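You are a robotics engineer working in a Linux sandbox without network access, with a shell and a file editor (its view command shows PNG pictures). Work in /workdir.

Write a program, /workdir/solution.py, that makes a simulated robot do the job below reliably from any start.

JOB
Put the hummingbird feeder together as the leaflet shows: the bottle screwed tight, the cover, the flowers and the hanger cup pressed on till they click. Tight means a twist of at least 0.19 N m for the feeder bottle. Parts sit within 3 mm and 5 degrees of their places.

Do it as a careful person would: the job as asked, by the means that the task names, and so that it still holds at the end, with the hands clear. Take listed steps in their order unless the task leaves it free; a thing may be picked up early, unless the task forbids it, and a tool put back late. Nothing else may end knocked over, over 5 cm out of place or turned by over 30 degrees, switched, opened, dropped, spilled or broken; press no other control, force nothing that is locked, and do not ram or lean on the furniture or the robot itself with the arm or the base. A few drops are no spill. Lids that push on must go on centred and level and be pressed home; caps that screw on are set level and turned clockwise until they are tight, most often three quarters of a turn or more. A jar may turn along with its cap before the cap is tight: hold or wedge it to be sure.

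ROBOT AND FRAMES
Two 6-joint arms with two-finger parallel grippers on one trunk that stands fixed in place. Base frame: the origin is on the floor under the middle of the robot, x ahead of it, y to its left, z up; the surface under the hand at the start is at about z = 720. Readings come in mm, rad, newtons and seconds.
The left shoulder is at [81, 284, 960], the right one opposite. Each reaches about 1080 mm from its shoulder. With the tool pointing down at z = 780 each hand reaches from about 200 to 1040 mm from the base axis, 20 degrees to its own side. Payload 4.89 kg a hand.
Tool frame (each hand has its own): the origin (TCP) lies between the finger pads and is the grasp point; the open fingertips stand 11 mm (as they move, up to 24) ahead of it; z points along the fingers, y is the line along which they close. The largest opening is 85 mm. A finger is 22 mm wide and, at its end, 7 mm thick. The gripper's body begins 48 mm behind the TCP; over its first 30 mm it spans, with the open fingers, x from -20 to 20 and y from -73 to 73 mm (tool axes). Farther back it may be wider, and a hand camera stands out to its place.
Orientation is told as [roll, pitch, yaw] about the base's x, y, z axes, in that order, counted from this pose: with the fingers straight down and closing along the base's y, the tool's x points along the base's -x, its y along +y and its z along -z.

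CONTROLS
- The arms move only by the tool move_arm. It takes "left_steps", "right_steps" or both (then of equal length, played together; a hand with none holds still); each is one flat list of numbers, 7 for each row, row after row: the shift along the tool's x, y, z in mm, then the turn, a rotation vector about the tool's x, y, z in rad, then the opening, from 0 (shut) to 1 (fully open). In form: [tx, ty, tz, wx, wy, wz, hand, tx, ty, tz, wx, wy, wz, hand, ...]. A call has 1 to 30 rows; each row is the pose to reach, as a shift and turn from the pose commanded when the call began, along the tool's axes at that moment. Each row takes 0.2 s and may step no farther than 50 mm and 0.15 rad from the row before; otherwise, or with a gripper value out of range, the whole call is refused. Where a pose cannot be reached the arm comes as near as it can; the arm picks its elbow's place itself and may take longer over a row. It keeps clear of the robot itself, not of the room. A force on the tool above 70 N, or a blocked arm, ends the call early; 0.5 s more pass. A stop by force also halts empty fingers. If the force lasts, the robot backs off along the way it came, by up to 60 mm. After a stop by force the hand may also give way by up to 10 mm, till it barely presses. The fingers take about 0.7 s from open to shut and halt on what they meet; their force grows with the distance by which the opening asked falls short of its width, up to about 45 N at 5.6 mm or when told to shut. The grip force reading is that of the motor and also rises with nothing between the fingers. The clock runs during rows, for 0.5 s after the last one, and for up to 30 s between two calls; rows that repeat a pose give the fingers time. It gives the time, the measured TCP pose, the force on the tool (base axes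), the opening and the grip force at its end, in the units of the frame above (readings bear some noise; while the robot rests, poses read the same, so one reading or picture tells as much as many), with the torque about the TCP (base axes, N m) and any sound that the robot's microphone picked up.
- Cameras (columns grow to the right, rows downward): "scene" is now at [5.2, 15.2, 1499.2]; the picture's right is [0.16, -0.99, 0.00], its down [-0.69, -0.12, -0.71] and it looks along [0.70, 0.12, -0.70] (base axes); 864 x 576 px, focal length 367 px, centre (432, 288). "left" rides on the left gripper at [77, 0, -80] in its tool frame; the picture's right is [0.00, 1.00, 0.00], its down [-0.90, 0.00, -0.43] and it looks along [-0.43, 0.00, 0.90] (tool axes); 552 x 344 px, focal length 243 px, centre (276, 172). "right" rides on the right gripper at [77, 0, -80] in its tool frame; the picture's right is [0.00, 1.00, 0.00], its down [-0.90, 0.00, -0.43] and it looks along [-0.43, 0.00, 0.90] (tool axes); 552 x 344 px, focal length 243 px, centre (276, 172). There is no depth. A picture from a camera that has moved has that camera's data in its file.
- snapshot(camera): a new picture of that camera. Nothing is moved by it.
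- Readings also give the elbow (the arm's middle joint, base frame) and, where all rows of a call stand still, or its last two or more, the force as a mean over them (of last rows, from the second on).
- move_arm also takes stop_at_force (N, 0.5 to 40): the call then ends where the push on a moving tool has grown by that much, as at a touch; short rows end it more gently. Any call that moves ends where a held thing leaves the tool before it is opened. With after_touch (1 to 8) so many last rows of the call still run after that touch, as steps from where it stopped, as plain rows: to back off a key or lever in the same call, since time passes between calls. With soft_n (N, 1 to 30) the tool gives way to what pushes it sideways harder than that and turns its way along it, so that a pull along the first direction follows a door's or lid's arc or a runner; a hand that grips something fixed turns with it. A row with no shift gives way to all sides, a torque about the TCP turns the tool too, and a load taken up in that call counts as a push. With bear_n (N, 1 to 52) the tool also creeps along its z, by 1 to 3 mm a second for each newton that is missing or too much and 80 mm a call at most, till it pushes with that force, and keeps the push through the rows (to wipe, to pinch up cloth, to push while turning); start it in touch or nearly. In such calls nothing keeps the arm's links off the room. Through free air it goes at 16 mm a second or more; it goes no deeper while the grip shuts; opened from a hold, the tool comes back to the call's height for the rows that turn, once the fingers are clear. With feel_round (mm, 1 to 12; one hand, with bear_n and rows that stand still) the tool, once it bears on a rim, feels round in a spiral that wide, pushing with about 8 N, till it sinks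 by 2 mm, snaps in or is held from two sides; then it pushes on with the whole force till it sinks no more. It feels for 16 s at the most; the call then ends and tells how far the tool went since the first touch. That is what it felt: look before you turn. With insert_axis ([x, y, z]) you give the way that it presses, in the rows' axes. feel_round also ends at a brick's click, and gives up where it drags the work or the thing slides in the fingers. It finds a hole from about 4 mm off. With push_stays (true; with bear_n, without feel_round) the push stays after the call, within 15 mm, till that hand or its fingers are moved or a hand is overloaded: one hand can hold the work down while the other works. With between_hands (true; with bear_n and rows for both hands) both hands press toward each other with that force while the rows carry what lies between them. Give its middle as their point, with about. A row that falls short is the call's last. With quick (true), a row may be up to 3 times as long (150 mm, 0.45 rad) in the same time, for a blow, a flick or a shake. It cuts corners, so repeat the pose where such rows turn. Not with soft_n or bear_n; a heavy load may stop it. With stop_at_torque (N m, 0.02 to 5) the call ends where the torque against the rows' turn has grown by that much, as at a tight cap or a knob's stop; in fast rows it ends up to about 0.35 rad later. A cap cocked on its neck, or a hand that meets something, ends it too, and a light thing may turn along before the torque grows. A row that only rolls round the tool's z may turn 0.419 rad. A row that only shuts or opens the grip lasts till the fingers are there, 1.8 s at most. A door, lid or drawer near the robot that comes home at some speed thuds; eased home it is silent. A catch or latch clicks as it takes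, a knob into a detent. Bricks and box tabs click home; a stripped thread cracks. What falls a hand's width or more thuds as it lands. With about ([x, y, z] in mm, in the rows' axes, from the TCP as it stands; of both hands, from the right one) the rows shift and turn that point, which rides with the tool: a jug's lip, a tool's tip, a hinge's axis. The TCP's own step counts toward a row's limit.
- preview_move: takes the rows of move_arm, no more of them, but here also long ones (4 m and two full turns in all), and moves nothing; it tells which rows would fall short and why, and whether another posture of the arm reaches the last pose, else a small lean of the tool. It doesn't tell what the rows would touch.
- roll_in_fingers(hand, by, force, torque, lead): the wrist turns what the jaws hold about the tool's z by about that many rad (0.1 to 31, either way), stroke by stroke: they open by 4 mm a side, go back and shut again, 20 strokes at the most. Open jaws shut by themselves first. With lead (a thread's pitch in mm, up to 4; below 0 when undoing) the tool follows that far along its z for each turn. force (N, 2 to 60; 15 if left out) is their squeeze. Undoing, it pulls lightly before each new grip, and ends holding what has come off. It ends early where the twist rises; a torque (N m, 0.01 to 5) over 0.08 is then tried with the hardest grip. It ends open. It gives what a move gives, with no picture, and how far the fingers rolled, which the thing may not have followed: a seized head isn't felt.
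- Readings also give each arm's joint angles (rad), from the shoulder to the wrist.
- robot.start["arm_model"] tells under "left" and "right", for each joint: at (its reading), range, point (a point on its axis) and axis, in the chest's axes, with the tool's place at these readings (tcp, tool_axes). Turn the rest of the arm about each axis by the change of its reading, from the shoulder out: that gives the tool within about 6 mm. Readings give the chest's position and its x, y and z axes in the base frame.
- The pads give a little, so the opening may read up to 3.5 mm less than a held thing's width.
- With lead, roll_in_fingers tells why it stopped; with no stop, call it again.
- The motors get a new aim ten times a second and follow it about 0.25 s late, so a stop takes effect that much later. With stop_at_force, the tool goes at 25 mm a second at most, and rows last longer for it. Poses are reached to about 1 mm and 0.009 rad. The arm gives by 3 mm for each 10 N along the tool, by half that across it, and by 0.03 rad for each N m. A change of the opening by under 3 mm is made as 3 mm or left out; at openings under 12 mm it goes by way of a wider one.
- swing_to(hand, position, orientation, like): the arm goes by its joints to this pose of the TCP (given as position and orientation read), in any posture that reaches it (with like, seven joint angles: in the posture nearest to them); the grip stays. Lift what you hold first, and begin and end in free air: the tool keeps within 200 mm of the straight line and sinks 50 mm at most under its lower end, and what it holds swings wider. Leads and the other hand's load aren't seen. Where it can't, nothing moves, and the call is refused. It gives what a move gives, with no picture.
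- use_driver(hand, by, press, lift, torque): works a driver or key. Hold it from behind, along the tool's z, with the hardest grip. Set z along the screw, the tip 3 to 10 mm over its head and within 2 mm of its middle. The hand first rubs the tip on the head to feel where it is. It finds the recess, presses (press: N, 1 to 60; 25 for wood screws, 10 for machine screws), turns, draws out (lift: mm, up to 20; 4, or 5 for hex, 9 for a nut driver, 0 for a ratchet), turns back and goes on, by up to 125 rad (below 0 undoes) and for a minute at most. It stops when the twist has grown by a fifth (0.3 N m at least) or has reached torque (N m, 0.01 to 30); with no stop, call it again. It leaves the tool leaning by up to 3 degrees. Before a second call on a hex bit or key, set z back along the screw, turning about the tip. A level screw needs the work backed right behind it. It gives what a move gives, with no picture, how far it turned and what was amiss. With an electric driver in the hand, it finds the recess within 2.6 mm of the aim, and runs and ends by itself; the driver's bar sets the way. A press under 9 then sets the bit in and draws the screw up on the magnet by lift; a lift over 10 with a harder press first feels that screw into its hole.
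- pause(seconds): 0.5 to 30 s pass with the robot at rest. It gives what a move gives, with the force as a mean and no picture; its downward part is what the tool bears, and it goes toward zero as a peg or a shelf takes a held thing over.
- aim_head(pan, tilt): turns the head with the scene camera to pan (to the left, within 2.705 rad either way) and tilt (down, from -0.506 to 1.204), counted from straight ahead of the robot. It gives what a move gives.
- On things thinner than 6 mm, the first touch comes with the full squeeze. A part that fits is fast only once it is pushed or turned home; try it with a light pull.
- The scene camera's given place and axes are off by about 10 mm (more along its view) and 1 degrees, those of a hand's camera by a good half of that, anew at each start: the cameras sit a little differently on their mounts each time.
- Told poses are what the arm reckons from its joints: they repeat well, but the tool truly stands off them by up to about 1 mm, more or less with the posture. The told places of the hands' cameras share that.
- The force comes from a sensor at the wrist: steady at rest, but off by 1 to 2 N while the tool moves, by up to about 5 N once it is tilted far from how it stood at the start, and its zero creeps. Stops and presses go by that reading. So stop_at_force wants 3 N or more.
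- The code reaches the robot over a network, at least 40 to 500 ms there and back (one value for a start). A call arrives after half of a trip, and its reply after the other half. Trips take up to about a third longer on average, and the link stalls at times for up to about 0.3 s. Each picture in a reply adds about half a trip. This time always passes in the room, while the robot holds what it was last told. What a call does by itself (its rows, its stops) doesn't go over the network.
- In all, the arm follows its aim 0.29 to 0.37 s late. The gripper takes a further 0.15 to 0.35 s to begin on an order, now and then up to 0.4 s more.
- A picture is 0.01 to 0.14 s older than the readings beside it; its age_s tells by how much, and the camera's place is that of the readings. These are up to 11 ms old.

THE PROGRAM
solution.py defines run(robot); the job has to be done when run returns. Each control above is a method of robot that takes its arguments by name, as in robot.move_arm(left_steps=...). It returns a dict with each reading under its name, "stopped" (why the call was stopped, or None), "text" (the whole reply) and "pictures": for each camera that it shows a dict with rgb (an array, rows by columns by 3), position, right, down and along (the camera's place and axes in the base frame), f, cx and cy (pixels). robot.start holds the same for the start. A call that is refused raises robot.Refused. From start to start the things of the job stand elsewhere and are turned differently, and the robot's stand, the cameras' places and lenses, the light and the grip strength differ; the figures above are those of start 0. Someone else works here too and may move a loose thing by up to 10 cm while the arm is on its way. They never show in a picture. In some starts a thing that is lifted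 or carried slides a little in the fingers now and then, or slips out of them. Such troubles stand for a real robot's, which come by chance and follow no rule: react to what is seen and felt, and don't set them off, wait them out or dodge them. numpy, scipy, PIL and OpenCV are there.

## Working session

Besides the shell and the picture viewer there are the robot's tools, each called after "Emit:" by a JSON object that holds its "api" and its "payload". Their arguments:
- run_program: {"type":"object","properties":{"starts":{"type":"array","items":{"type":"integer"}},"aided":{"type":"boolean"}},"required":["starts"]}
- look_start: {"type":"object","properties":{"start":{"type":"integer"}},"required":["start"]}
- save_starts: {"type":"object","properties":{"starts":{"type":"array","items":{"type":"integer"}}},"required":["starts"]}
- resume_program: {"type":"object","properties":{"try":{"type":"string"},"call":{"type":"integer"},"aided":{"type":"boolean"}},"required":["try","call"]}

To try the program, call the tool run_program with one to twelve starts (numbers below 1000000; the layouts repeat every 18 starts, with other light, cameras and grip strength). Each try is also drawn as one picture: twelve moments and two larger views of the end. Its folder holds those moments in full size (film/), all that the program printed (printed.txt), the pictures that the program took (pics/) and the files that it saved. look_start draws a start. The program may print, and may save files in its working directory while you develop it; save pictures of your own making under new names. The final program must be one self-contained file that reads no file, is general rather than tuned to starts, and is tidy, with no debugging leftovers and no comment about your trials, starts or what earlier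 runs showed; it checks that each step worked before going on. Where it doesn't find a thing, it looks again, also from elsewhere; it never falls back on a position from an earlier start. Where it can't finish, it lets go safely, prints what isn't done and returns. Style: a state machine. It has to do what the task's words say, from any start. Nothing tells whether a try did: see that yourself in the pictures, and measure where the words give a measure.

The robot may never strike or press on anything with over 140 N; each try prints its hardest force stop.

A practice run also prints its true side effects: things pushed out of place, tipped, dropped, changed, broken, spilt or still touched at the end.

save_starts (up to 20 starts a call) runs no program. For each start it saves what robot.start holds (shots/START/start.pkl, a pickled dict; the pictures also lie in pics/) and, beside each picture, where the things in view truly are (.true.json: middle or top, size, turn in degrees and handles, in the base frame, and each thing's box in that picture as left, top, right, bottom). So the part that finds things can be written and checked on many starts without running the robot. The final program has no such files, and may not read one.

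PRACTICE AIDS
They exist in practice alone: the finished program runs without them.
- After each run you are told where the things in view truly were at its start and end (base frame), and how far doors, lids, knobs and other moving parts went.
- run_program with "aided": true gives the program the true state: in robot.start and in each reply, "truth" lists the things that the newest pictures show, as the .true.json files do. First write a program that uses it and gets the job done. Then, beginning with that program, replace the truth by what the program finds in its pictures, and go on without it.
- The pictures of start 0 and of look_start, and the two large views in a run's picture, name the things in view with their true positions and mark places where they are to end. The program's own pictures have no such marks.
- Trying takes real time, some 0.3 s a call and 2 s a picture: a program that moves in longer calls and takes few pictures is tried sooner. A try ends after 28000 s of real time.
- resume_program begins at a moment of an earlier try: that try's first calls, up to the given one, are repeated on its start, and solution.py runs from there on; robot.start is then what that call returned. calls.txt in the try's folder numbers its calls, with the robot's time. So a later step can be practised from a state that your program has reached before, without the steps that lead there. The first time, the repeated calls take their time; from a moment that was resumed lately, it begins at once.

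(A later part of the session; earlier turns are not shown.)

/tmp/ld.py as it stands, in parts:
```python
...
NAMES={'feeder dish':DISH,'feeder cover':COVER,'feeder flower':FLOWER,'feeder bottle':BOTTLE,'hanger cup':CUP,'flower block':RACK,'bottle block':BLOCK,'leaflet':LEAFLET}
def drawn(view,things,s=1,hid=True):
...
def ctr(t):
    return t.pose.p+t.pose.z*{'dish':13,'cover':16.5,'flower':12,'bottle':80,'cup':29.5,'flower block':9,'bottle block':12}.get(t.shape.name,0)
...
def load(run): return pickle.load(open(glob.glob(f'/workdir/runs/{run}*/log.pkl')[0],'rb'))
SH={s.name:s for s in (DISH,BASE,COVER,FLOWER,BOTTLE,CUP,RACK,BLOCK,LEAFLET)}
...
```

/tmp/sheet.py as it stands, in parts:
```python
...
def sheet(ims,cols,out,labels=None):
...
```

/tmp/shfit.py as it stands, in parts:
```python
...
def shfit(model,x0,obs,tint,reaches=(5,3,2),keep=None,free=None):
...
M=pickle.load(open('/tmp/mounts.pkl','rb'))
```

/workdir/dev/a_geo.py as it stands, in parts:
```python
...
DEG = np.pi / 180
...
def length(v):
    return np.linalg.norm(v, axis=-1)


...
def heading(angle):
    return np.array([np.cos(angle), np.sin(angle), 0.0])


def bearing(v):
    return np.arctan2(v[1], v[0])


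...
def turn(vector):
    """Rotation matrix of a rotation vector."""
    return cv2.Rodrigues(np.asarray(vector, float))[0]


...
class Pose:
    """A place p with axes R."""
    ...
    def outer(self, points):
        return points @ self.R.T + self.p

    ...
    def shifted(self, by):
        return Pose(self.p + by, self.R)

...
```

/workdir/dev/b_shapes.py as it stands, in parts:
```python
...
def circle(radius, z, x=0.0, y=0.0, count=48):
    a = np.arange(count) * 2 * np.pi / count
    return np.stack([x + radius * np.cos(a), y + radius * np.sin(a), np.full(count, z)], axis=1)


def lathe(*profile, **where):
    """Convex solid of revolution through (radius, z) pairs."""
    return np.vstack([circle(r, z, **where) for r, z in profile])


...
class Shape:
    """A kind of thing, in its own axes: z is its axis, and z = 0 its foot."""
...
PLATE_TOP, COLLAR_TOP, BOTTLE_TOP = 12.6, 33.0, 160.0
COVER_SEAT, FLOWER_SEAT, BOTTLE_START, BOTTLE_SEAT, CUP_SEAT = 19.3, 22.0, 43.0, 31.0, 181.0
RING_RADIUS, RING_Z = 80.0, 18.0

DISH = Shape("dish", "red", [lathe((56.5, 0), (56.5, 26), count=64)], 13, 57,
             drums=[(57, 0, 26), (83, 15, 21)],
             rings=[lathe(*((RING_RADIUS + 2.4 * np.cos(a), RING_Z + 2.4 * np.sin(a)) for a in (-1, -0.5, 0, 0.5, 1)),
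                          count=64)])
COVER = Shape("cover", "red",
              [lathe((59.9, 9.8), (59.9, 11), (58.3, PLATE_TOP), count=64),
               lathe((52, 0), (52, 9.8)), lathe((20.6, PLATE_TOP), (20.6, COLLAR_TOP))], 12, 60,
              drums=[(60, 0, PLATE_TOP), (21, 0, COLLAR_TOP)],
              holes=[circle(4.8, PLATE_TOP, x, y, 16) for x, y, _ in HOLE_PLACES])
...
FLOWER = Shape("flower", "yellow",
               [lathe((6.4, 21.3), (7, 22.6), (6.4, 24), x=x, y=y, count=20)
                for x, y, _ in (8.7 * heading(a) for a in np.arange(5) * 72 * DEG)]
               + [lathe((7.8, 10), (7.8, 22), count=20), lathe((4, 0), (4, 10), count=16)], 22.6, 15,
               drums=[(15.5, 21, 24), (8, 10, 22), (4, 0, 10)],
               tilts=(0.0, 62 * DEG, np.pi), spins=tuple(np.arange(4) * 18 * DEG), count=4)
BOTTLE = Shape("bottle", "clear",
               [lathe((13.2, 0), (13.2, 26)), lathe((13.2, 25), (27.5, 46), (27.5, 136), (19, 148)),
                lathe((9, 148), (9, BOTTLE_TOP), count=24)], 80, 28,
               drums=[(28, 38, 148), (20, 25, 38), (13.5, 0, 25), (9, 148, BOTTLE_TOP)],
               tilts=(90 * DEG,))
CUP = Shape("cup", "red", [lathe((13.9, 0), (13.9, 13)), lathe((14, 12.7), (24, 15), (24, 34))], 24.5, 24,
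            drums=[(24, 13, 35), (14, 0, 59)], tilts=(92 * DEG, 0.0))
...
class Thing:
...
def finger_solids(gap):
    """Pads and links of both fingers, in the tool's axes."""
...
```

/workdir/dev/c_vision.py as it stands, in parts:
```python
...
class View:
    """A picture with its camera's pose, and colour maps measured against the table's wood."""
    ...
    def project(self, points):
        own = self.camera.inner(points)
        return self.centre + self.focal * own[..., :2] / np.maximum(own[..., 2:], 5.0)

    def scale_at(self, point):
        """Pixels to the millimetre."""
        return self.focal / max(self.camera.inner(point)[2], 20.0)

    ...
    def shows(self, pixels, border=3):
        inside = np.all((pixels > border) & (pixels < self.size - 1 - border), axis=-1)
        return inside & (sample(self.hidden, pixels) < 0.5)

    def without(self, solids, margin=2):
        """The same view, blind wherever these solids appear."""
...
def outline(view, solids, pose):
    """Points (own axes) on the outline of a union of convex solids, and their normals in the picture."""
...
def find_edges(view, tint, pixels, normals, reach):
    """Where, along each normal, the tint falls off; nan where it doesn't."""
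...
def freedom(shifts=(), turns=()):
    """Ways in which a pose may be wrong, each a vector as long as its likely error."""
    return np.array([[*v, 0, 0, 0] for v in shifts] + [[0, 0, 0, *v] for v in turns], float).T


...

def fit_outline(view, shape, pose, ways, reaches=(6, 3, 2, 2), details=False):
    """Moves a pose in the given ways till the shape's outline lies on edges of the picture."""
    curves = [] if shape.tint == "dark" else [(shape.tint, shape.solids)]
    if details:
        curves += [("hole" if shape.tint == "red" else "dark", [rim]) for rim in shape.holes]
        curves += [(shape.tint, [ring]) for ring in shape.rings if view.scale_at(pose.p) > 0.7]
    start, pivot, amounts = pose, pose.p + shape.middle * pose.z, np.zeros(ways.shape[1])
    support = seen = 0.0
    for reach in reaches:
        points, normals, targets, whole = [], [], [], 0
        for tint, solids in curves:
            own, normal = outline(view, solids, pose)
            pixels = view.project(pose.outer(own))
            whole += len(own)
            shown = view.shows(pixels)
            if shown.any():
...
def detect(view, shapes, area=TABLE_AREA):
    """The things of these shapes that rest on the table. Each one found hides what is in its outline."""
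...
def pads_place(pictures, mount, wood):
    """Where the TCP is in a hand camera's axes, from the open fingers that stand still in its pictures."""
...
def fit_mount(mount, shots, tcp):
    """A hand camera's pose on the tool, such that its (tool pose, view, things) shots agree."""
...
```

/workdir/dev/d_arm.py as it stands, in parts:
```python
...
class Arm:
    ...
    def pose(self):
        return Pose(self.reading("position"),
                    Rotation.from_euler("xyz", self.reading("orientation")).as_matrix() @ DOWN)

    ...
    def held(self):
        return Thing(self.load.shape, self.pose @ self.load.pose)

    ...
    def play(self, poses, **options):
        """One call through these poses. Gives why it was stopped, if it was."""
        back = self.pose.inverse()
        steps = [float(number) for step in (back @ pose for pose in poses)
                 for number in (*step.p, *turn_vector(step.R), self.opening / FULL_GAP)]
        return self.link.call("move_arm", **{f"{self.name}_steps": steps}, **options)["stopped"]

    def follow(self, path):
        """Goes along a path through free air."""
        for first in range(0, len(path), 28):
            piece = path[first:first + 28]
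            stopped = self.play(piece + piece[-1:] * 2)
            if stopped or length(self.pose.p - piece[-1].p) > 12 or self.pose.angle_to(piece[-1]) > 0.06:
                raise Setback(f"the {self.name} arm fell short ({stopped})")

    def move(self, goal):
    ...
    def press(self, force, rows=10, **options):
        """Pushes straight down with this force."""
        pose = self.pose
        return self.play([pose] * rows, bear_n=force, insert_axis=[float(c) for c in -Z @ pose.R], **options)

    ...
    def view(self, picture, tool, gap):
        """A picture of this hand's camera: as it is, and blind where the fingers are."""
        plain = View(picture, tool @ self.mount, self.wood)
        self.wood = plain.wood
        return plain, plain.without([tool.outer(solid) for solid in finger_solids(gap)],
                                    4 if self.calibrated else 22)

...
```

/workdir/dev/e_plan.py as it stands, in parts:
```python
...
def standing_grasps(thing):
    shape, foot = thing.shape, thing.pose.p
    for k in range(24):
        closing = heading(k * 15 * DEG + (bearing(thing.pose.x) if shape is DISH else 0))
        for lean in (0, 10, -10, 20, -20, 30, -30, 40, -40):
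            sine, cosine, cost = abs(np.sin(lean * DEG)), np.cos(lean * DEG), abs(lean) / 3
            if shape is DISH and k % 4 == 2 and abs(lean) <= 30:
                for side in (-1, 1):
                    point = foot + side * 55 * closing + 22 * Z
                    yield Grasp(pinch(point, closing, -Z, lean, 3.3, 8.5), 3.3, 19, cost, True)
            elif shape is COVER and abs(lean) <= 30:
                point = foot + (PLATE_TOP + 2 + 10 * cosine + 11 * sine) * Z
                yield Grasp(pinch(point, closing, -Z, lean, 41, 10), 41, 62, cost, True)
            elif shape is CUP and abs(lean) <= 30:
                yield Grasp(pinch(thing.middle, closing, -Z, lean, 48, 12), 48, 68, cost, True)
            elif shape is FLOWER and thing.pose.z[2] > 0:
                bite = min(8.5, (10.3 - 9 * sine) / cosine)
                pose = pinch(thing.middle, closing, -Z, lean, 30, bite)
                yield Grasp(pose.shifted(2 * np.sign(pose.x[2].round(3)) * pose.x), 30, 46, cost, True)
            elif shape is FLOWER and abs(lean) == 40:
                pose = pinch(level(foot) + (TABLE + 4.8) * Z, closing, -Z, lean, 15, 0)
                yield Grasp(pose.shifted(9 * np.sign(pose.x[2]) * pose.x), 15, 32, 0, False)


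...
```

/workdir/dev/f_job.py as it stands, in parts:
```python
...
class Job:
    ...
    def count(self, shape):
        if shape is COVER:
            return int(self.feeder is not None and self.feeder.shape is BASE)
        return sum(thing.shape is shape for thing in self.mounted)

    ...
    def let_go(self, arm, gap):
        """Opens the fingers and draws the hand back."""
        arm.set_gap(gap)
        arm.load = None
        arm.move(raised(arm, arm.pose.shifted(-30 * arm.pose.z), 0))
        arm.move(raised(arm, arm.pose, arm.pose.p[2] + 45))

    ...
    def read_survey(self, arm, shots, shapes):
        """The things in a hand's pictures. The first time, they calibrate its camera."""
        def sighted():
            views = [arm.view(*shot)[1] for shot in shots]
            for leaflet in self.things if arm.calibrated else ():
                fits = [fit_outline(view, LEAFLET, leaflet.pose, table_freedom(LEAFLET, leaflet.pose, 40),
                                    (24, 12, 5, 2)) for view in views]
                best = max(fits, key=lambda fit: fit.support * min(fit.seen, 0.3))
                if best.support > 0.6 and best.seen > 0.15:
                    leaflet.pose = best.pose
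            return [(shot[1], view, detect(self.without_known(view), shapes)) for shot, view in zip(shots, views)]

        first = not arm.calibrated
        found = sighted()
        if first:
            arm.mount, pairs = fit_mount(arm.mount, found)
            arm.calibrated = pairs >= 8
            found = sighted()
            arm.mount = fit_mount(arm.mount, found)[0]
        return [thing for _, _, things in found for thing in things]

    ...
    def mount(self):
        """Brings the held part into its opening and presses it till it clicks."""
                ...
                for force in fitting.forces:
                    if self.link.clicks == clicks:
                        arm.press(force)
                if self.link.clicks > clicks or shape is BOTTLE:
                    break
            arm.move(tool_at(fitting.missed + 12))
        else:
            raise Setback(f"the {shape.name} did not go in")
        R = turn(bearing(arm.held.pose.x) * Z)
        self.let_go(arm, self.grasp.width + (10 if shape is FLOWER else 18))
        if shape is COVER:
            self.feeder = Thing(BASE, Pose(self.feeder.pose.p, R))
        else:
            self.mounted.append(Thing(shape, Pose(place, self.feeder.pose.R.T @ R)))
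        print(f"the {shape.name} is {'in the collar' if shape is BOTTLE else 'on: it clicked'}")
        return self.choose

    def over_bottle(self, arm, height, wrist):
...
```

```bash
cd /workdir; cat > /tmp/t8.py <<'E'
exec(open('/tmp/shfit.py').read())
# gather close observations of each shape with truth-based pose
OBS={}
for s in (19,22,25,28,31,32,44,48):
    L=pickle.load(open(f'/workdir/runs/016_start{s}/log.pkl','rb'))
    for e in L:
        h=e['cam']
        if h=='scene': continue
        tool=Pose(*e['pose'][h]); m=Pose(*M[s,h][:2])
        v=View(e['pic'],tool@m,M[s,h][2]).without([tool.outer(x) for x in finger_solids(85)],5)
        for t in detect(v,(DISH,COVER,CUP,BOTTLE,FLOWER)):
            T=[T for T in e['truth'] if NAMES.get(T['name']) is t.shape and length(ctr(t)-T['centre'])<30]
            if T and v.scale_at(t.middle)>.75:
                OBS.setdefault(t.shape.name,[]).append((s,h,e['pic'],(tool.p,tool.R),(t.pose.p,t.pose.R),T[0]))
                print(s,h[0],t.shape.name,'scale%.2f'%v.scale_at(t.middle),'score%.2f'%t.score,(ctr(t)-T[0]['centre']).round(1),T[0]['tilt'],round(t.tilt/DEG))
pickle.dump(OBS,open('/tmp/obs.pkl','wb'))
E
time python3 /tmp/t8.py | sort -k3,4 -s | awk '{c[$3 $4]++} {print}' | grep -v flower | head -90
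```

```text
28 r bottle scale0.76 score0.84 [ 1.9 -2.9 -1.5] 93 90
44 l bottle scale0.77 score0.85 [-0.4 -0.6 -0.5] 90 90
22 r bottle scale0.80 score0.69 [13.5 16.  -0.5] 90 90
44 r bottle scale0.81 score0.87 [-0.5  0.4 -0.5] 90 90
25 l bottle scale0.85 score0.62 [-17.9 -10.8  -0.5] 90 90
25 r bottle scale0.92 score0.79 [ 0.6 -0.1 -0.5] 90 90
48 r bottle scale0.93 score0.85 [ 1.5  0.1 -0.5] 90 90
32 l bottle scale0.98 score0.78 [ 0.7 -1.1 -0.5] 90 90
48 r bottle scale1.10 score0.86 [ 0.8  0.  -0.5] 90 90
44 r bottle scale1.11 score0.82 [ 0.6  0.9 -0.5] 90 90
31 r bottle scale1.12 score0.85 [ 0.7 -0.1 -0.5] 90 90
22 r bottle scale1.13 score0.80 [-0.1 -0.7 -0.5] 90 90
25 l bottle scale1.16 score0.75 [ 0.2 -1.4 -0.5] 90 90
28 r bottle scale1.17 score0.77 [ 1.4  2.3 -1.5] 93 90
19 r bottle scale1.19 score0.83 [ 0.5  0.9 -0.5] 90 90
32 l bottle scale1.19 score0.86 [ 0.4 -0.4 -0.5] 90 90
44 r bottle scale1.21 score0.79 [ 0.4  1.5 -0.5] 90 90
25 l bottle scale1.22 score0.86 [-0.3 -0.2 -0.5] 90 90
28 r bottle scale1.24 score0.73 [ 2.1  0.5 -1.5] 93 90
22 r bottle scale1.54 score0.61 [13.2 16.2 -0.5] 90 90
32 l cover scale0.76 score0.91 [-0.4 -0.3  0.5] 0 0
19 l cover scale0.77 score0.86 [-0.6  0.4  0.5] 0 0
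22 r cover scale0.77 score0.83 [ 0.5 -0.2  0.5] 0 0
28 l cover scale0.77 score0.87 [-0.6 -0.7  0.5] 0 0
19 r cover scale0.81 score0.87 [-0.3  0.1  0.5] 0 0
48 l cover scale0.96 score0.94 [-0.4  0.9  0.5] 0 0
19 l cover scale0.99 score0.90 [-0.1  0.7  0.5] 0 0
44 l cover scale1.03 score0.92 [-0.7  0.4  0.5] 0 0
19 l cover scale1.11 score0.92 [-0.6  0.   0.5] 0 0
22 l cover scale1.13 score0.92 [0.1 0.  0.5] 0 0
44 l cover scale1.13 score0.92 [-0.3 -0.7  0.5] 0 0
48 l cover scale1.13 score0.91 [-0.4  0.2  0.5] 0 0
32 l cover scale1.16 score0.91 [-0.1  0.1  0.5] 0 0
31 l cover scale1.17 score0.92 [0.3 0.1 0.5] 0 0
28 l cover scale1.19 score0.90 [-0.3 -0.   0.5] 0 0
25 l cover scale1.21 score0.92 [-0.7  0.   0.5] 0 0
32 l cover scale1.24 score0.81 [ 0.1 -0.3  0.5] 0 0
32 l cup scale0.75 score0.85 [ 0.2 -0.9  0.1] 92 92
44 l cup scale0.76 score0.81 [0.7 0.  0.1] 92 92
48 l cup scale0.79 score0.84 [-0.3  0.5  0.1] 92 92
31 l cup scale0.88 score0.82 [-0.7  0.1  0.1] 92 92
19 l cup scale0.93 score0.75 [ 0.  -0.1  0.1] 92 92
44 l cup scale0.93 score0.83 [0.5 0.7 0.1] 92 92
32 l cup scale1.08 score0.78 [-0.1  0.1  0.1] 92 92
32 l cup scale1.08 score0.80 [-0.4 -0.2  0.1] 92 92
19 l cup scale1.11 score0.74 [ 0.6 -0.2  0.1] 92 92
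48 l cup scale1.13 score0.78 [-0.4  0.6  0.1] 92 92
44 l cup scale1.15 score0.76 [-0.   0.9  0.1] 92 92
22 l cup scale1.16 score0.76 [0.  0.4 0.1] 92 92
32 l cup scale1.18 score0.81 [ 0.6 -0.3  0.1] 92 92
31 l cup scale1.19 score0.81 [-0.5 -0.   0.1] 92 92
28 l cup scale1.20 score0.78 [0.3 0.  0.1] 92 92
25 l cup scale1.21 score0.78 [-0.5  0.2  0.1] 92 92
44 l cup scale1.34 score0.81 [ 0.3 -0.   0.1] 92 92
22 r dish scale0.75 score0.73 [ 0.4 -0.   0. ] 0 0
28 l dish scale0.83 score0.72 [ 0.  -0.2  0. ] 0 0
44 r dish scale0.88 score0.66 [-0.1  1.1  0. ] 0 0
31 r dish scale0.90 score0.74 [0.5 1.3 0. ] 0 0
31 r dish scale0.93 score0.69 [0.5 0.5 0. ] 0 0
31 l dish scale1.03 score0.71 [-0.5 -0.7  0. ] 0 0
28 r dish scale1.05 score0.65 [-0.   1.3  0. ] 0 0
19 l dish scale1.13 score0.73 [0.1 0.5 0. ] 0 0
22 r dish scale1.13 score0.71 [-0.7 -0.4  0. ] 0 0
48 l dish scale1.14 score0.66 [0.2 0.7 0. ] 0 0
44 l dish scale1.15 score0.73 [0.7 0.7 0. ] 0 0
31 l dish scale1.17 score0.64 [0.4 0.2 0. ] 0 0
32 l dish scale1.18 score0.68 [-0.2  0.5  0. ] 0 0
32 l dish scale1.18 score0.72 [-0.1 -0.9  0. ] 0 0
28 l dish scale1.20 score0.69 [-0.4  0.6  0. ] 0 0
25 l dish scale1.22 score0.67 [-1.3  1.   0. ] 0 0
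25 l dish scale1.22 score0.68 [ 0.2 -0.7  0. ] 0 0
real	1m34.160s
user	1m32.126s
sys	0m0.258s
```

```bash
cd /workdir; cat > /tmp/t9.py <<'E'
exec(open('/tmp/shfit.py').read())
OBS=pickle.load(open('/tmp/obs.pkl','rb'))
def obs(name,minscale=1.05):
    out=[]
    for s,h,pic,tool,pose,T in OBS[name]:
        tool=Pose(*tool); v=View(pic,tool@Pose(*M[s,h][:2]),M[s,h][2]).without([tool.outer(x) for x in finger_solids(85)],5)
        t=Thing(SH[name],Pose(*pose))
        if v.scale_at(t.middle)>minscale: out.append((v,t,T))
    return out
def crop(v,t,s=3,half=75):
    im=drawn(v,[t],s); c=(v.project(t.middle)*s).astype(int)
    im=np.pad(im,((half*s,)*2,(half*s,)*2,(0,0)))
    return im[c[1]:c[1]+2*half*s,c[0]:c[0]+2*half*s]
if __name__=='__main__':
    ims=[]
    for n,ks in(('dish',(0,3,5)),('cup',(0,3,5)),('bottle',(0,1,3))):
        o=obs(n)
        for k in ks: ims.append(crop(*o[k][:2],*{'dish':(2,112),'cup':(4,56),'bottle':(2,112)}[n]))
    sheet(ims,3,'/tmp/o.png')
E
python3 /tmp/t9.py
```

```text
(no output)
```

View /tmp/o.png

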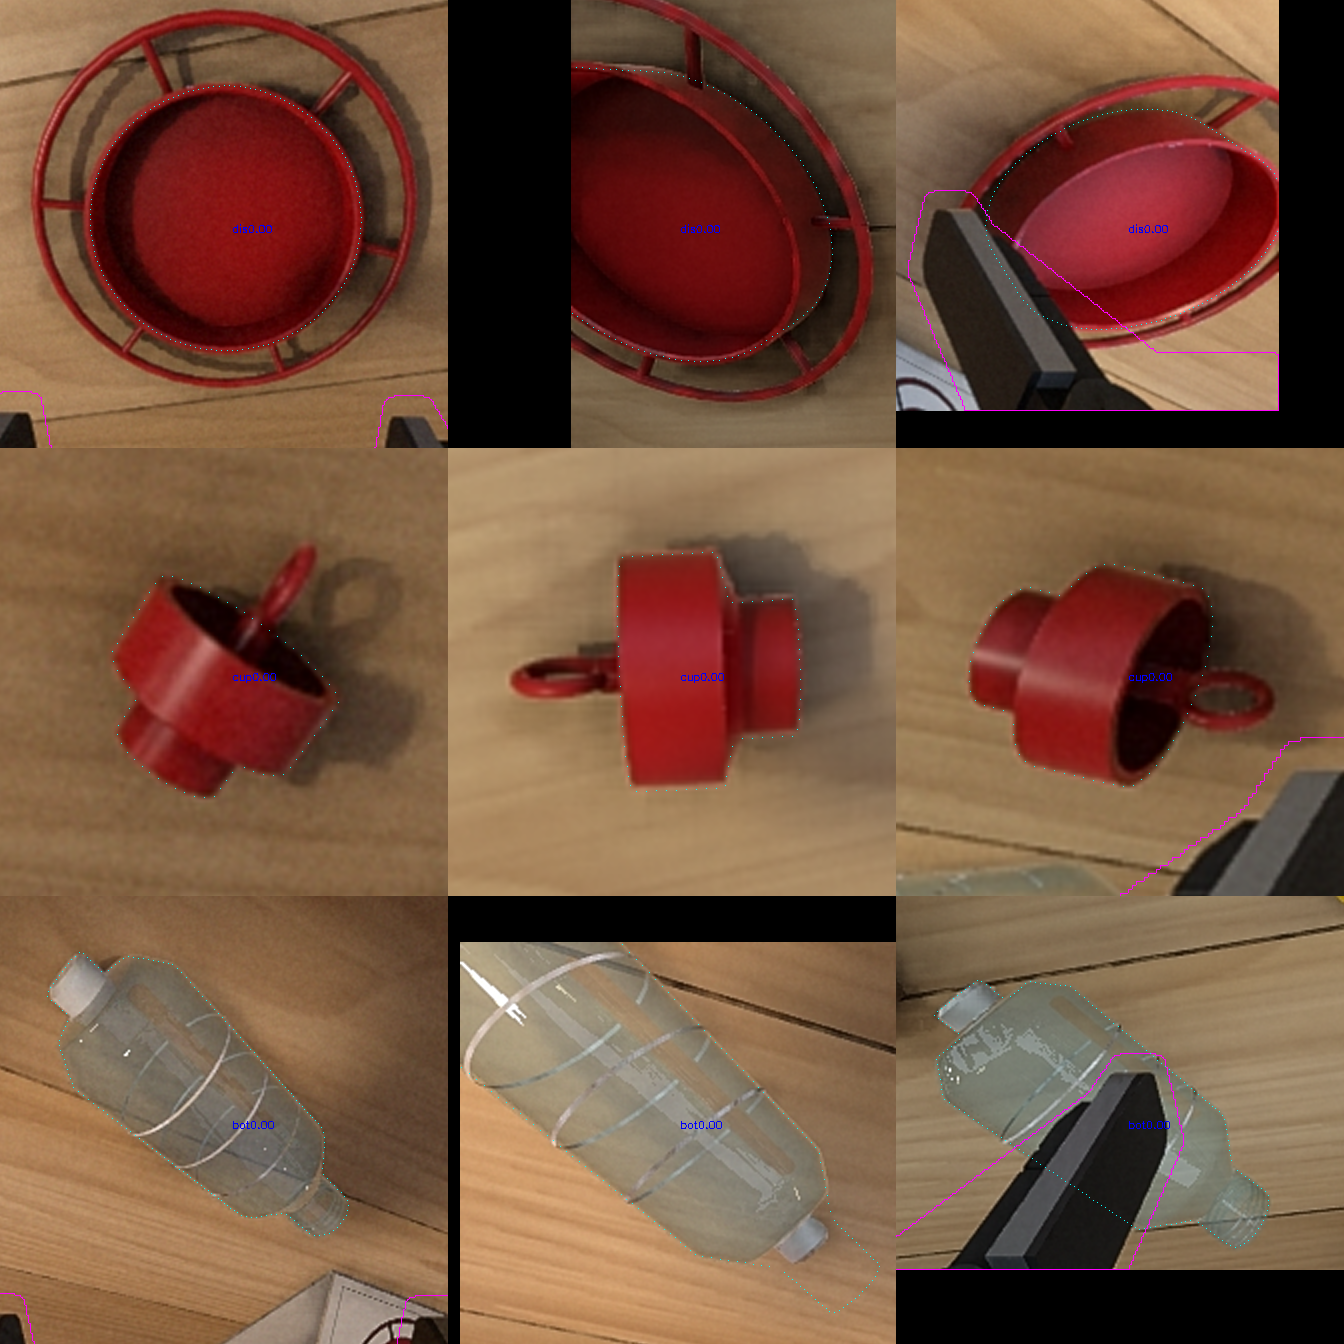

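```bash
cd /workdir; cat > /tmp/t10.py <<'E'
__name__='x'
exec(open('/tmp/t9.py').read())
def O(n,ms=.8,ok=lambda t,T:True): return [[v,t.pose] for v,t,T in obs(n,ms) if length(ctr(t)-T['centre'])<2.5 and ok(t,T)]
o=O('dish')
print('dish'); x=shfit(lambda x:[lathe((x[0],x[2]),(x[1],x[3]),count=64)],[57,57,0,26],o,'red')
print('ring'); x=shfit(lambda x:[lathe(*((x[0]+2.4*np.cos(a),x[1]+2.4*np.sin(a)) for a in(-1,-.5,0,.5,1)),count=64)],[80,18],o,'red',(4,2))
o=O('cover')
print('cover'); x=shfit(lambda x:[lathe((x[0],x[1]),(x[0],x[2]),(x[3],12.6),count=64),lathe((x[4],0),(x[4],9.8))],[59.9,9.8,11,58.3,52],o,'red',(3,2))
o=O('cup')
print('cup'); x=shfit(lambda x:[lathe((x[0],x[1]),(x[0],15)),lathe((x[2],x[3]),(x[2],x[4]))],[13.9,0,24,15,34],o,'red',(3,2))
o=O('bottle')
print('bottle'); x=shfit(lambda x:[lathe((x[0],x[1]),(x[0],26)),lathe((x[0],x[2]),(x[3],x[4]),(x[3],x[5]),(x[6],x[7])),lathe((x[8],148),(x[8],x[9]),count=24)],[13.2,0,25,27.5,46,136,19,148,9,160],o,'clear',(3,2))
o=O('flower',1.0)
print('flower',len(o)); x=shfit(lambda x:[lathe((x[0]-.6,21.3),(x[0],22.6),(x[0]-.6,24),x=a,y=b,count=20) for a,b,_ in (x[1]*heading(a) for a in np.arange(5)*72*DEG)]+[lathe((x[2],10),(x[2],22),count=20)],[7,8.7,7.8],o,'yellow',(2,2))
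E
python3 /tmp/t10.py
```

```text
dish
[56.58 57.7   1.59 26.09] n 2104 med 0.81
[56.86 57.67  2.   26.22] n 2088 med 0.77
[57.49 57.56  2.9  26.35] n 2074 med 0.72
ring
[79.89 17.77] n 2075 med 0.47
[79.95 17.76] n 2078 med 0.45
cover
[59.82  9.77 10.76 58.12 50.98] n 1837 med 0.14
[59.83  9.89 10.74 58.09 50.94] n 1858 med 0.14
cup
[13.52  0.07 23.43 14.76 33.94] n 997 med 0.27
[13.53  0.05 23.45 14.75 33.92] n 978 med 0.26
bottle
[ 1.3310e+01 -1.2000e-01  2.6290e+01  2.7460e+01  4.6010e+01  1.3588e+02
  1.9190e+01  1.4814e+02  8.8200e+00  1.5977e+02] n 2004 med 0.41
[ 1.3340e+01 -1.5000e-01  2.6620e+01  2.7450e+01  4.5850e+01  1.3589e+02
  1.9240e+01  1.4813e+02  8.8600e+00  1.5983e+02] n 1999 med 0.4
flower 61
[6.97 8.69 7.92] n 2769 med 0.18
[6.97 8.69 7.93] n 2767 med 0.18
```

```bash
cd /workdir; cat > /tmp/t11.py <<'E'
__name__='x'
exec(open('/tmp/t9.py').read())
o=obs('dish',.8)
ims=[]
for v,t,T in o[:12:2]:
    pose=Pose(np.array(T['centre'])-13*Z)
    sol=[lathe((57.5,0),(57.5,26),count=64)]
    own,n=outline(v,sol,pose); p=v.project(pose.outer(own)); ok=v.shows(p); e=find_edges(v,'red',p[ok],n[ok],4)/v.scale_at(t.middle)
    z=own[ok,2]; print([ (np.nanmedian(e[m]).round(2),np.nanstd(e[m]).round(2),m.sum()) for m in (z<1,z>25) if m.any()])
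    c=v.project(t.middle).astype(int)
    im=cv2.resize(np.clip(v.maps['red']*180+30,0,255).astype('u1'),None,fx=2,fy=2,interpolation=cv2.INTER_CUBIC); im=np.dstack([im]*3).copy()
    for q in p[ok]+n[ok]*(e*v.scale_at(t.middle))[:,None]:
        if np.isfinite(q[0]): cv2.circle(im,tuple(np.round((q+.5)*2-.5).astype(int)),0,(255,0,0),-1)
    im=np.pad(im,((220,220),(220,220),(0,0))); ims.append(im[2*c[1]:2*c[1]+440,2*c[0]:2*c[0]+440])
sheet(ims,3,'/tmp/o.png')
E
python3 /tmp/t11.py
```

```text
[(np.float64(0.06), np.float64(0.34), np.int64(18)), (np.float64(0.51), np.float64(1.0), np.int64(140))]
[(np.float64(0.7), np.float64(0.14), np.int64(13)), (np.float64(0.9), np.float64(0.5), np.int64(146))]
[(np.float64(1.42), np.float64(0.08), np.int64(8)), (np.float64(0.76), np.float64(0.78), np.int64(152))]
[(np.float64(-2.84), np.float64(2.76), np.int64(52)), (np.float64(-1.63), np.float64(1.13), np.int64(37))]
[(np.float64(-1.87), np.float64(1.28), np.int64(61)), (np.float64(0.33), np.float64(1.19), np.int64(63))]
[(np.float64(-3.04), np.float64(0.9), np.int64(43)), (np.float64(-0.36), np.float64(1.15), np.int64(46))]
```

View /tmp/o.png

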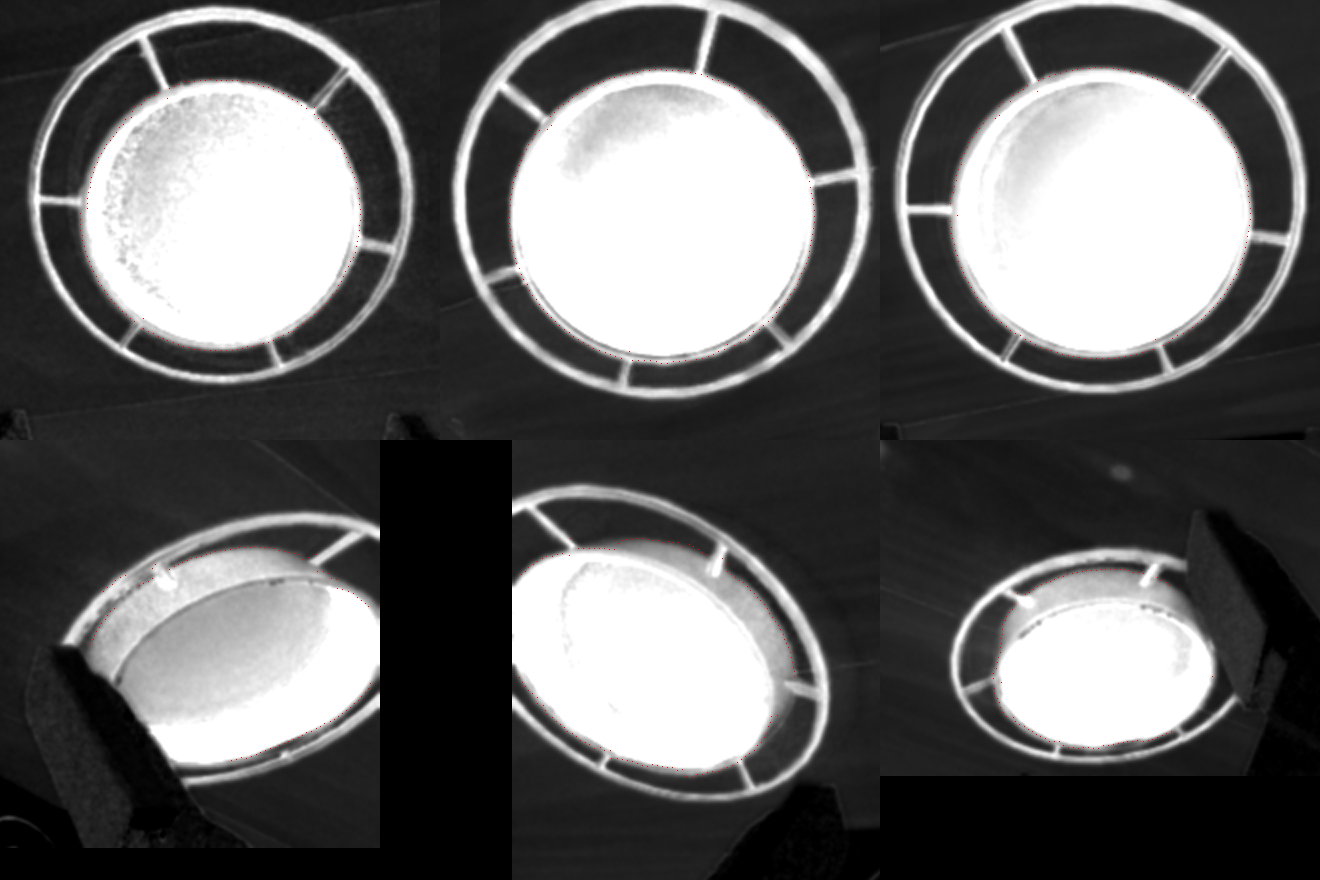

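```bash
cd /workdir; cat > /tmp/t10.py <<'E'
__name__='x'
exec(open('/tmp/t9.py').read())
o=[[v,Pose(np.array(T['centre'])-13*Z,t.pose.R)] for v,t,T in obs('dish',.75)]
mod=lambda x:[lathe((x[0],0),(x[1],x[2]),(x[3],x[4]),count=64)]
x=[52,58,6,58,26]
for it in range(3):
    x=shfit(mod,x,o,'red',(4,2))
    S=Shape('d','red',mod(x),13,57)
    for k in o:
        f=fit_outline(k[0],S,k[1],freedom([X,Y]),(3,2)); 
        if it==2: print(f.support.round(2),end=' ')
        k[1]=f.pose
print()
for cnt in (64,24,32,36):
  for ph in (0,.5):
    print('ring',cnt,ph); x=shfit(lambda x:[lathe(*((x[0]+2.4*np.cos(a),x[1]+2.4*np.sin(a)) for a in(-1,-.5,0,.5,1)),count=cnt)@turn(ph*2*np.pi/cnt*Z)],[80,18],o,'red',(2,))
E
python3 /tmp/t10.py
```

```text
[52.   56.73  2.79 58.04 26.14] n 2207 med 0.57
[52.   57.19  3.39 58.03 26.25] n 2182 med 0.52
[52.   56.72  2.93 58.14 26.08] n 2203 med 0.32
[52.   57.11  3.47 58.14 26.22] n 2177 med 0.27
[52.   56.54  2.84 58.2  25.99] n 2202 med 0.29
[52.   57.1   3.62 58.2  26.13] n 2182 med 0.25
0.83 0.6 0.93 0.94 0.67 0.96 0.72 0.57 0.7 0.69 0.65 0.64 0.85 0.75 0.83 0.42 0.89 
ring 64 0
[79.76 18.57] n 2195 med 0.3
ring 64 0.5
[79.76 18.57] n 2194 med 0.3
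ring 24 0
[80.15 18.56] n 2194 med 0.35
ring 24 0.5
[80.15 18.56] n 2197 med 0.35
ring 32 0
[79.95 18.59] n 2194 med 0.32
ring 32 0.5
[79.95 18.57] n 2196 med 0.32
ring 36 0
[79.91 18.58] n 2194 med 0.3
ring 36 0.5
[79.89 18.58] n 2193 med 0.32
```

```bash
cd /workdir; cat > /tmp/t10.py <<'E'
__name__='x'
exec(open('/tmp/t9.py').read())
o=[[v,Pose(np.array(T['centre'])-13*Z,t.pose.R)] for v,t,T in obs('dish',.75)]
mod=lambda x:[lathe((x[0],0),(x[1],x[2]),(x[3],x[4]),count=64)]
for x in ([53,56,12,58.2,26],[54.5,55,3,58.2,26]):
  for it in range(2):
    x=shfit(mod,x,o,'red',(2,2))
    S=Shape('d','red',mod(x),13,57)
    for k in o:
        f=fit_outline(k[0],S,k[1],freedom([X,Y]),(3,2)); 
        if it==1: print(f.support.round(2),end=' ')
        k[1]=f.pose
  print()
ims=[]
for k in (1,7,11,15):
    ims.append(crop(o[k][0],Thing(S,o[k][1]),4,80))
sheet(ims,2,'/tmp/o.png')
E
python3 /tmp/t10.py
```

```text
[54.81 56.   12.   58.09 26.15] n 2171 med 0.55
[54.96 56.   12.   58.08 26.14] n 2192 med 0.55
[54.8  56.   12.   58.19 26.14] n 2187 med 0.29
[54.81 56.   12.   58.19 26.14] n 2188 med 0.29
0.83 0.62 0.93 0.94 0.61 0.96 0.65 0.39 0.83 0.63 0.54 0.59 0.84 0.7 0.83 0.4 0.89 
[54.66 55.    3.   58.25 26.04] n 2182 med 0.26
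[54.68 55.    3.   58.25 26.06] n 2186 med 0.26
[54.6  55.    3.   58.28 25.98] n 2185 med 0.26
[54.6  55.    3.   58.28 25.98] n 2185 med 0.26
0.84 0.63 0.93 0.93 0.61 0.96 0.65 0.41 0.86 0.64 0.56 0.6 0.86 0.69 0.84 0.41 0.88 
```

View /tmp/o.png

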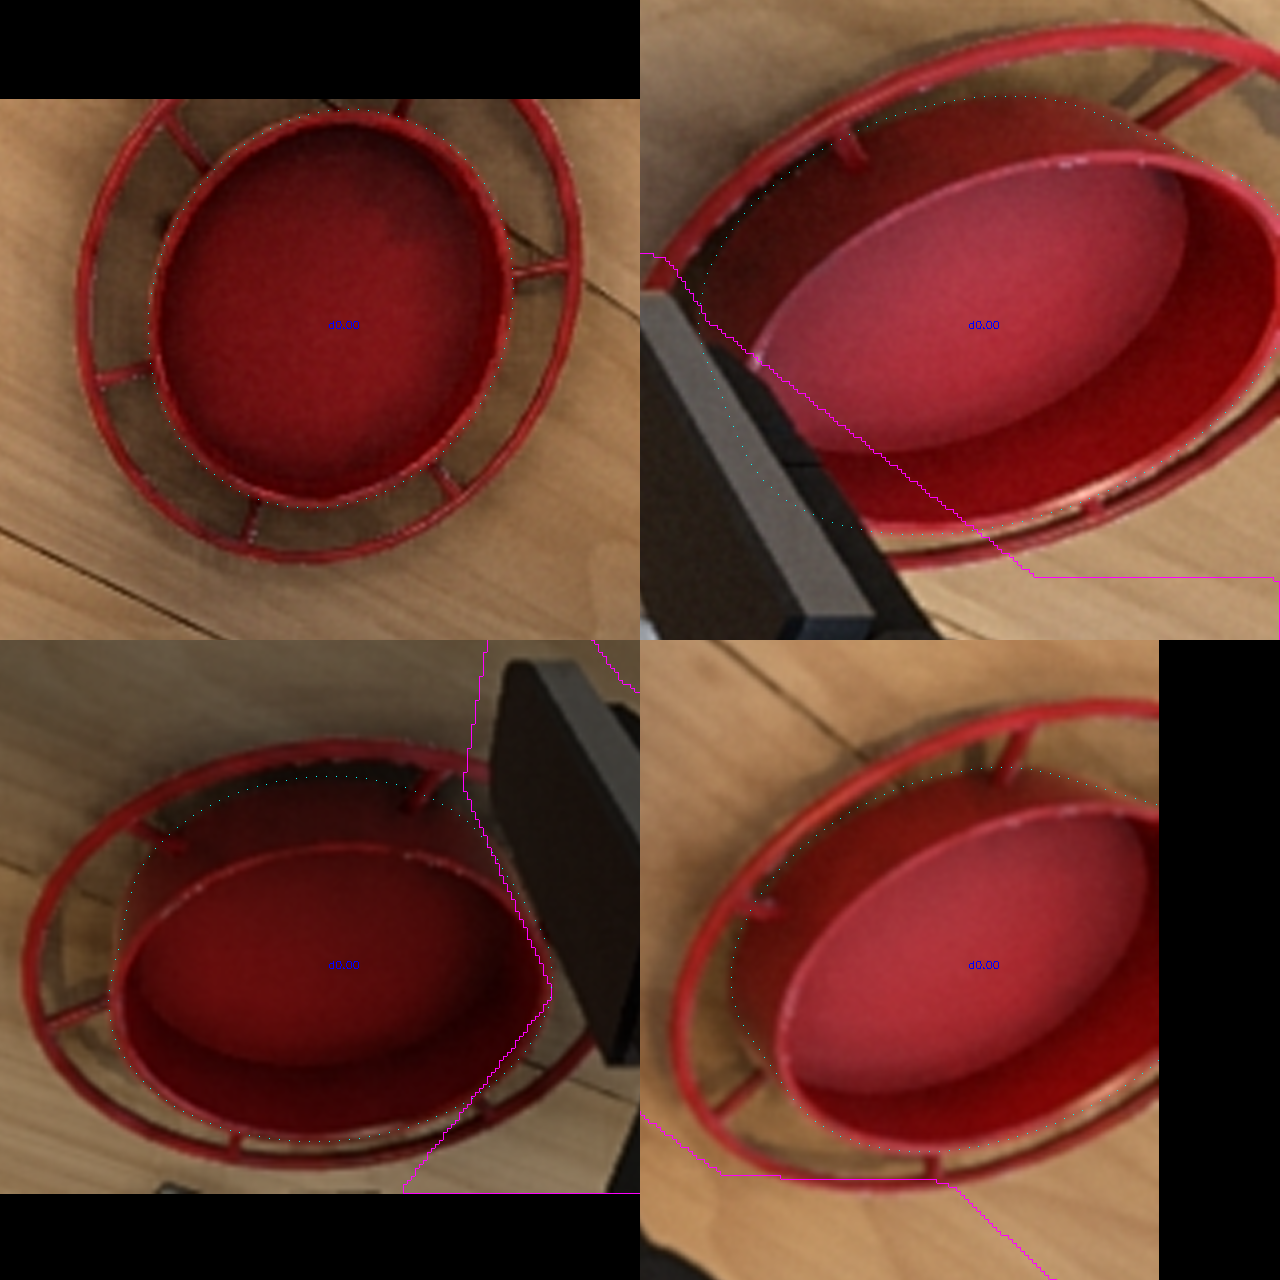

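```bash
cd /workdir; cat > /tmp/ed.py <<'E'
def sub(path,*pairs):
    path='/workdir/dev/'+path; s=open(path).read()
    for a,b in zip(pairs[::2],pairs[1::2]):
        assert s.count(a)==1,(s.count(a),a)
        s=s.replace(a,b)
    open(path,'w').write(s)
def between(path,a,b,new):
    path='/workdir/dev/'+path; s=open(path).read(); i=s.index(a); j=s.index(b,i+1) if b else len(s)
    open(path,'w').write(s[:i]+new+s[j:])
E
python3 - <<'E'
exec(open('/tmp/ed.py').read())
sub('b_shapes.py','RING_RADIUS, RING_Z = 80.0, 18.0','RING_RADIUS, RING_Z = 79.8, 18.5',
 '[lathe((56.5, 0), (56.5, 26), count=64)], 13, 57,','[lathe((55, 0), (57.3, 3.5), (58.2, 26), count=64)], 13, 57,',
 'drums=[(57, 0, 26), (83, 15, 21)]','drums=[(58, 0, 26), (83, 15, 21)]',
 'lathe((59.9, 9.8), (59.9, 11), (58.3, PLATE_TOP), count=64)','lathe((59.8, 9.8), (59.8, 10.8), (58.1, PLATE_TOP), count=64)',
 'lathe((52, 0), (52, 9.8))','lathe((51, 0), (51, 9.8))',
 'lathe((13.2, 0), (13.2, 26)), lathe((13.2, 25), (27.5, 46), (27.5, 136), (19, 148))','lathe((13.3, 0), (13.3, 27)), lathe((13.3, 26.5), (27.5, 46), (27.5, 136), (19, 148))',
 'lathe((13.9, 0), (13.9, 13)), lathe((14, 12.7), (24, 15), (24, 34))','lathe((13.5, 0), (13.5, 15)), lathe((23.5, 14.8), (23.5, 34))')
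sub('c_vision.py','''    if details:
        curves += [("hole" if shape.tint == "red" else "dark", [rim]) for rim in shape.holes]
        curves += [(shape.tint, [ring]) for ring in shape.rings if view.scale_at(pose.p) > 0.7]
''','''    curves += [(shape.tint, [ring]) for ring in shape.rings if view.scale_at(pose.p) > 0.7]
    curves += [("hole" if shape.tint == "red" else "dark", [rim]) for rim in shape.holes if holes]
''','reaches=(6, 3, 2, 2), details=False','reaches=(6, 3, 2, 2), holes=False')
sub('e_plan.py','side * 55 * closing','side * 56 * closing')
sub('d_arm.py','''            stopped = self.play(piece + piece[-1:] * 2)
''','''            stopped = self.play(piece + piece[-1:] * 2)
            if not stopped and 4 < length(self.pose.p - piece[-1].p) < 30:
                stopped = self.play(piece[-1:] * 2)
''')
sub('f_job.py','''        first = not arm.calibrated
        found = sighted()
        if first:
            arm.mount, pairs = fit_mount(arm.mount, found)
            arm.calibrated = pairs >= 8
            found = sighted()
            arm.mount = fit_mount(arm.mount, found)[0]
''','''        for _ in range(0 if arm.calibrated else 2):
            arm.view(*shots[0])
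            tcp = pads_place([shot[0] for shot in shots], arm.mount, arm.wood)
            if tcp is not None:
                arm.mount = arm.mount.shifted(-arm.mount.outer(tcp))
            arm.mount, pairs = fit_mount(arm.mount, sighted(), tcp)
            arm.calibrated = pairs >= 8
        found = sighted()
''','''        R = turn(bearing(arm.held.pose.x) * Z)
        self.let_go(arm, self.grasp.width + (10 if shape is FLOWER else 18))
''','''        if shape is not BOTTLE:
            arm.press(2)
        R = turn(bearing(arm.held.pose.x) * Z)
''','''else 'on: it clicked'}")
''','''else 'on: it clicked'}")
        self.let_go(arm, self.grasp.width + (10 if shape is FLOWER else 18))
''')
open('/workdir/dev/harness.py','a').write('MOST_SETBACKS=3\n')
E
dev/build.sh dev
```

```text
1771 solution.py
```

Emit:
{"api": "run_program", "payload": {"starts": [20], "aided": true}}

```text
start 20: the program ran to its end; ended at 468 s after 215 calls; force stops 0; side effects: none; picture: runs/018_start20/film.png
truly, at the start (base frame, mm): feeder dish middle [791.0, 122.0, 733.0], turned -118.0 degrees; feeder cover middle [582.0, 233.0, 736.0], turned 150.0 degrees; feeder flower middle [627.0, 14.0, 732.0], turned -56.0 degrees; feeder flower middle [912.0, -231.0, 732.0], turned -18.0 degrees; feeder flower middle [763.0, -250.0, 732.0], turned -86.0 degrees; feeder flower middle [613.0, -238.0, 732.0], turned -41.0 degrees; feeder bottle middle [833.0, -338.0, 748.0], turned 65.0 degrees; hanger cup middle [796.0, 435.0, 744.0], turned -42.0 degrees; flower block middle [675.0, -165.0, 729.0], turned -90.0 degrees
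truly, at the end (base frame, mm): feeder dish middle [753.0, 104.0, 733.0], turned -136.0 degrees; feeder cover middle [753.0, 104.0, 756.0], turned 164.0 degrees; feeder flower middle [772.0, 68.0, 754.0], turned -136.0 degrees; feeder flower middle [717.0, 84.0, 754.0], turned 19.0 degrees; feeder flower middle [763.0, -250.0, 732.0], turned -86.0 degrees; feeder flower middle [790.0, 113.0, 760.0], turned -93.0 degrees; feeder bottle middle [833.0, -338.0, 748.0], turned 65.0 degrees; hanger cup middle [796.0, 435.0, 744.0], turned -42.0 degrees
the cover is on: it clicked
the flower is on: it clicked
mount: the flower did not go in
the flower is on: it clicked
mount: no clear way for the right arm
lay_down: no clear way for the right arm
lay_down: no clear way for the right arm
not done: 2 flowers are not in; the bottle is not screwed tight; the hanger cup is not on
```

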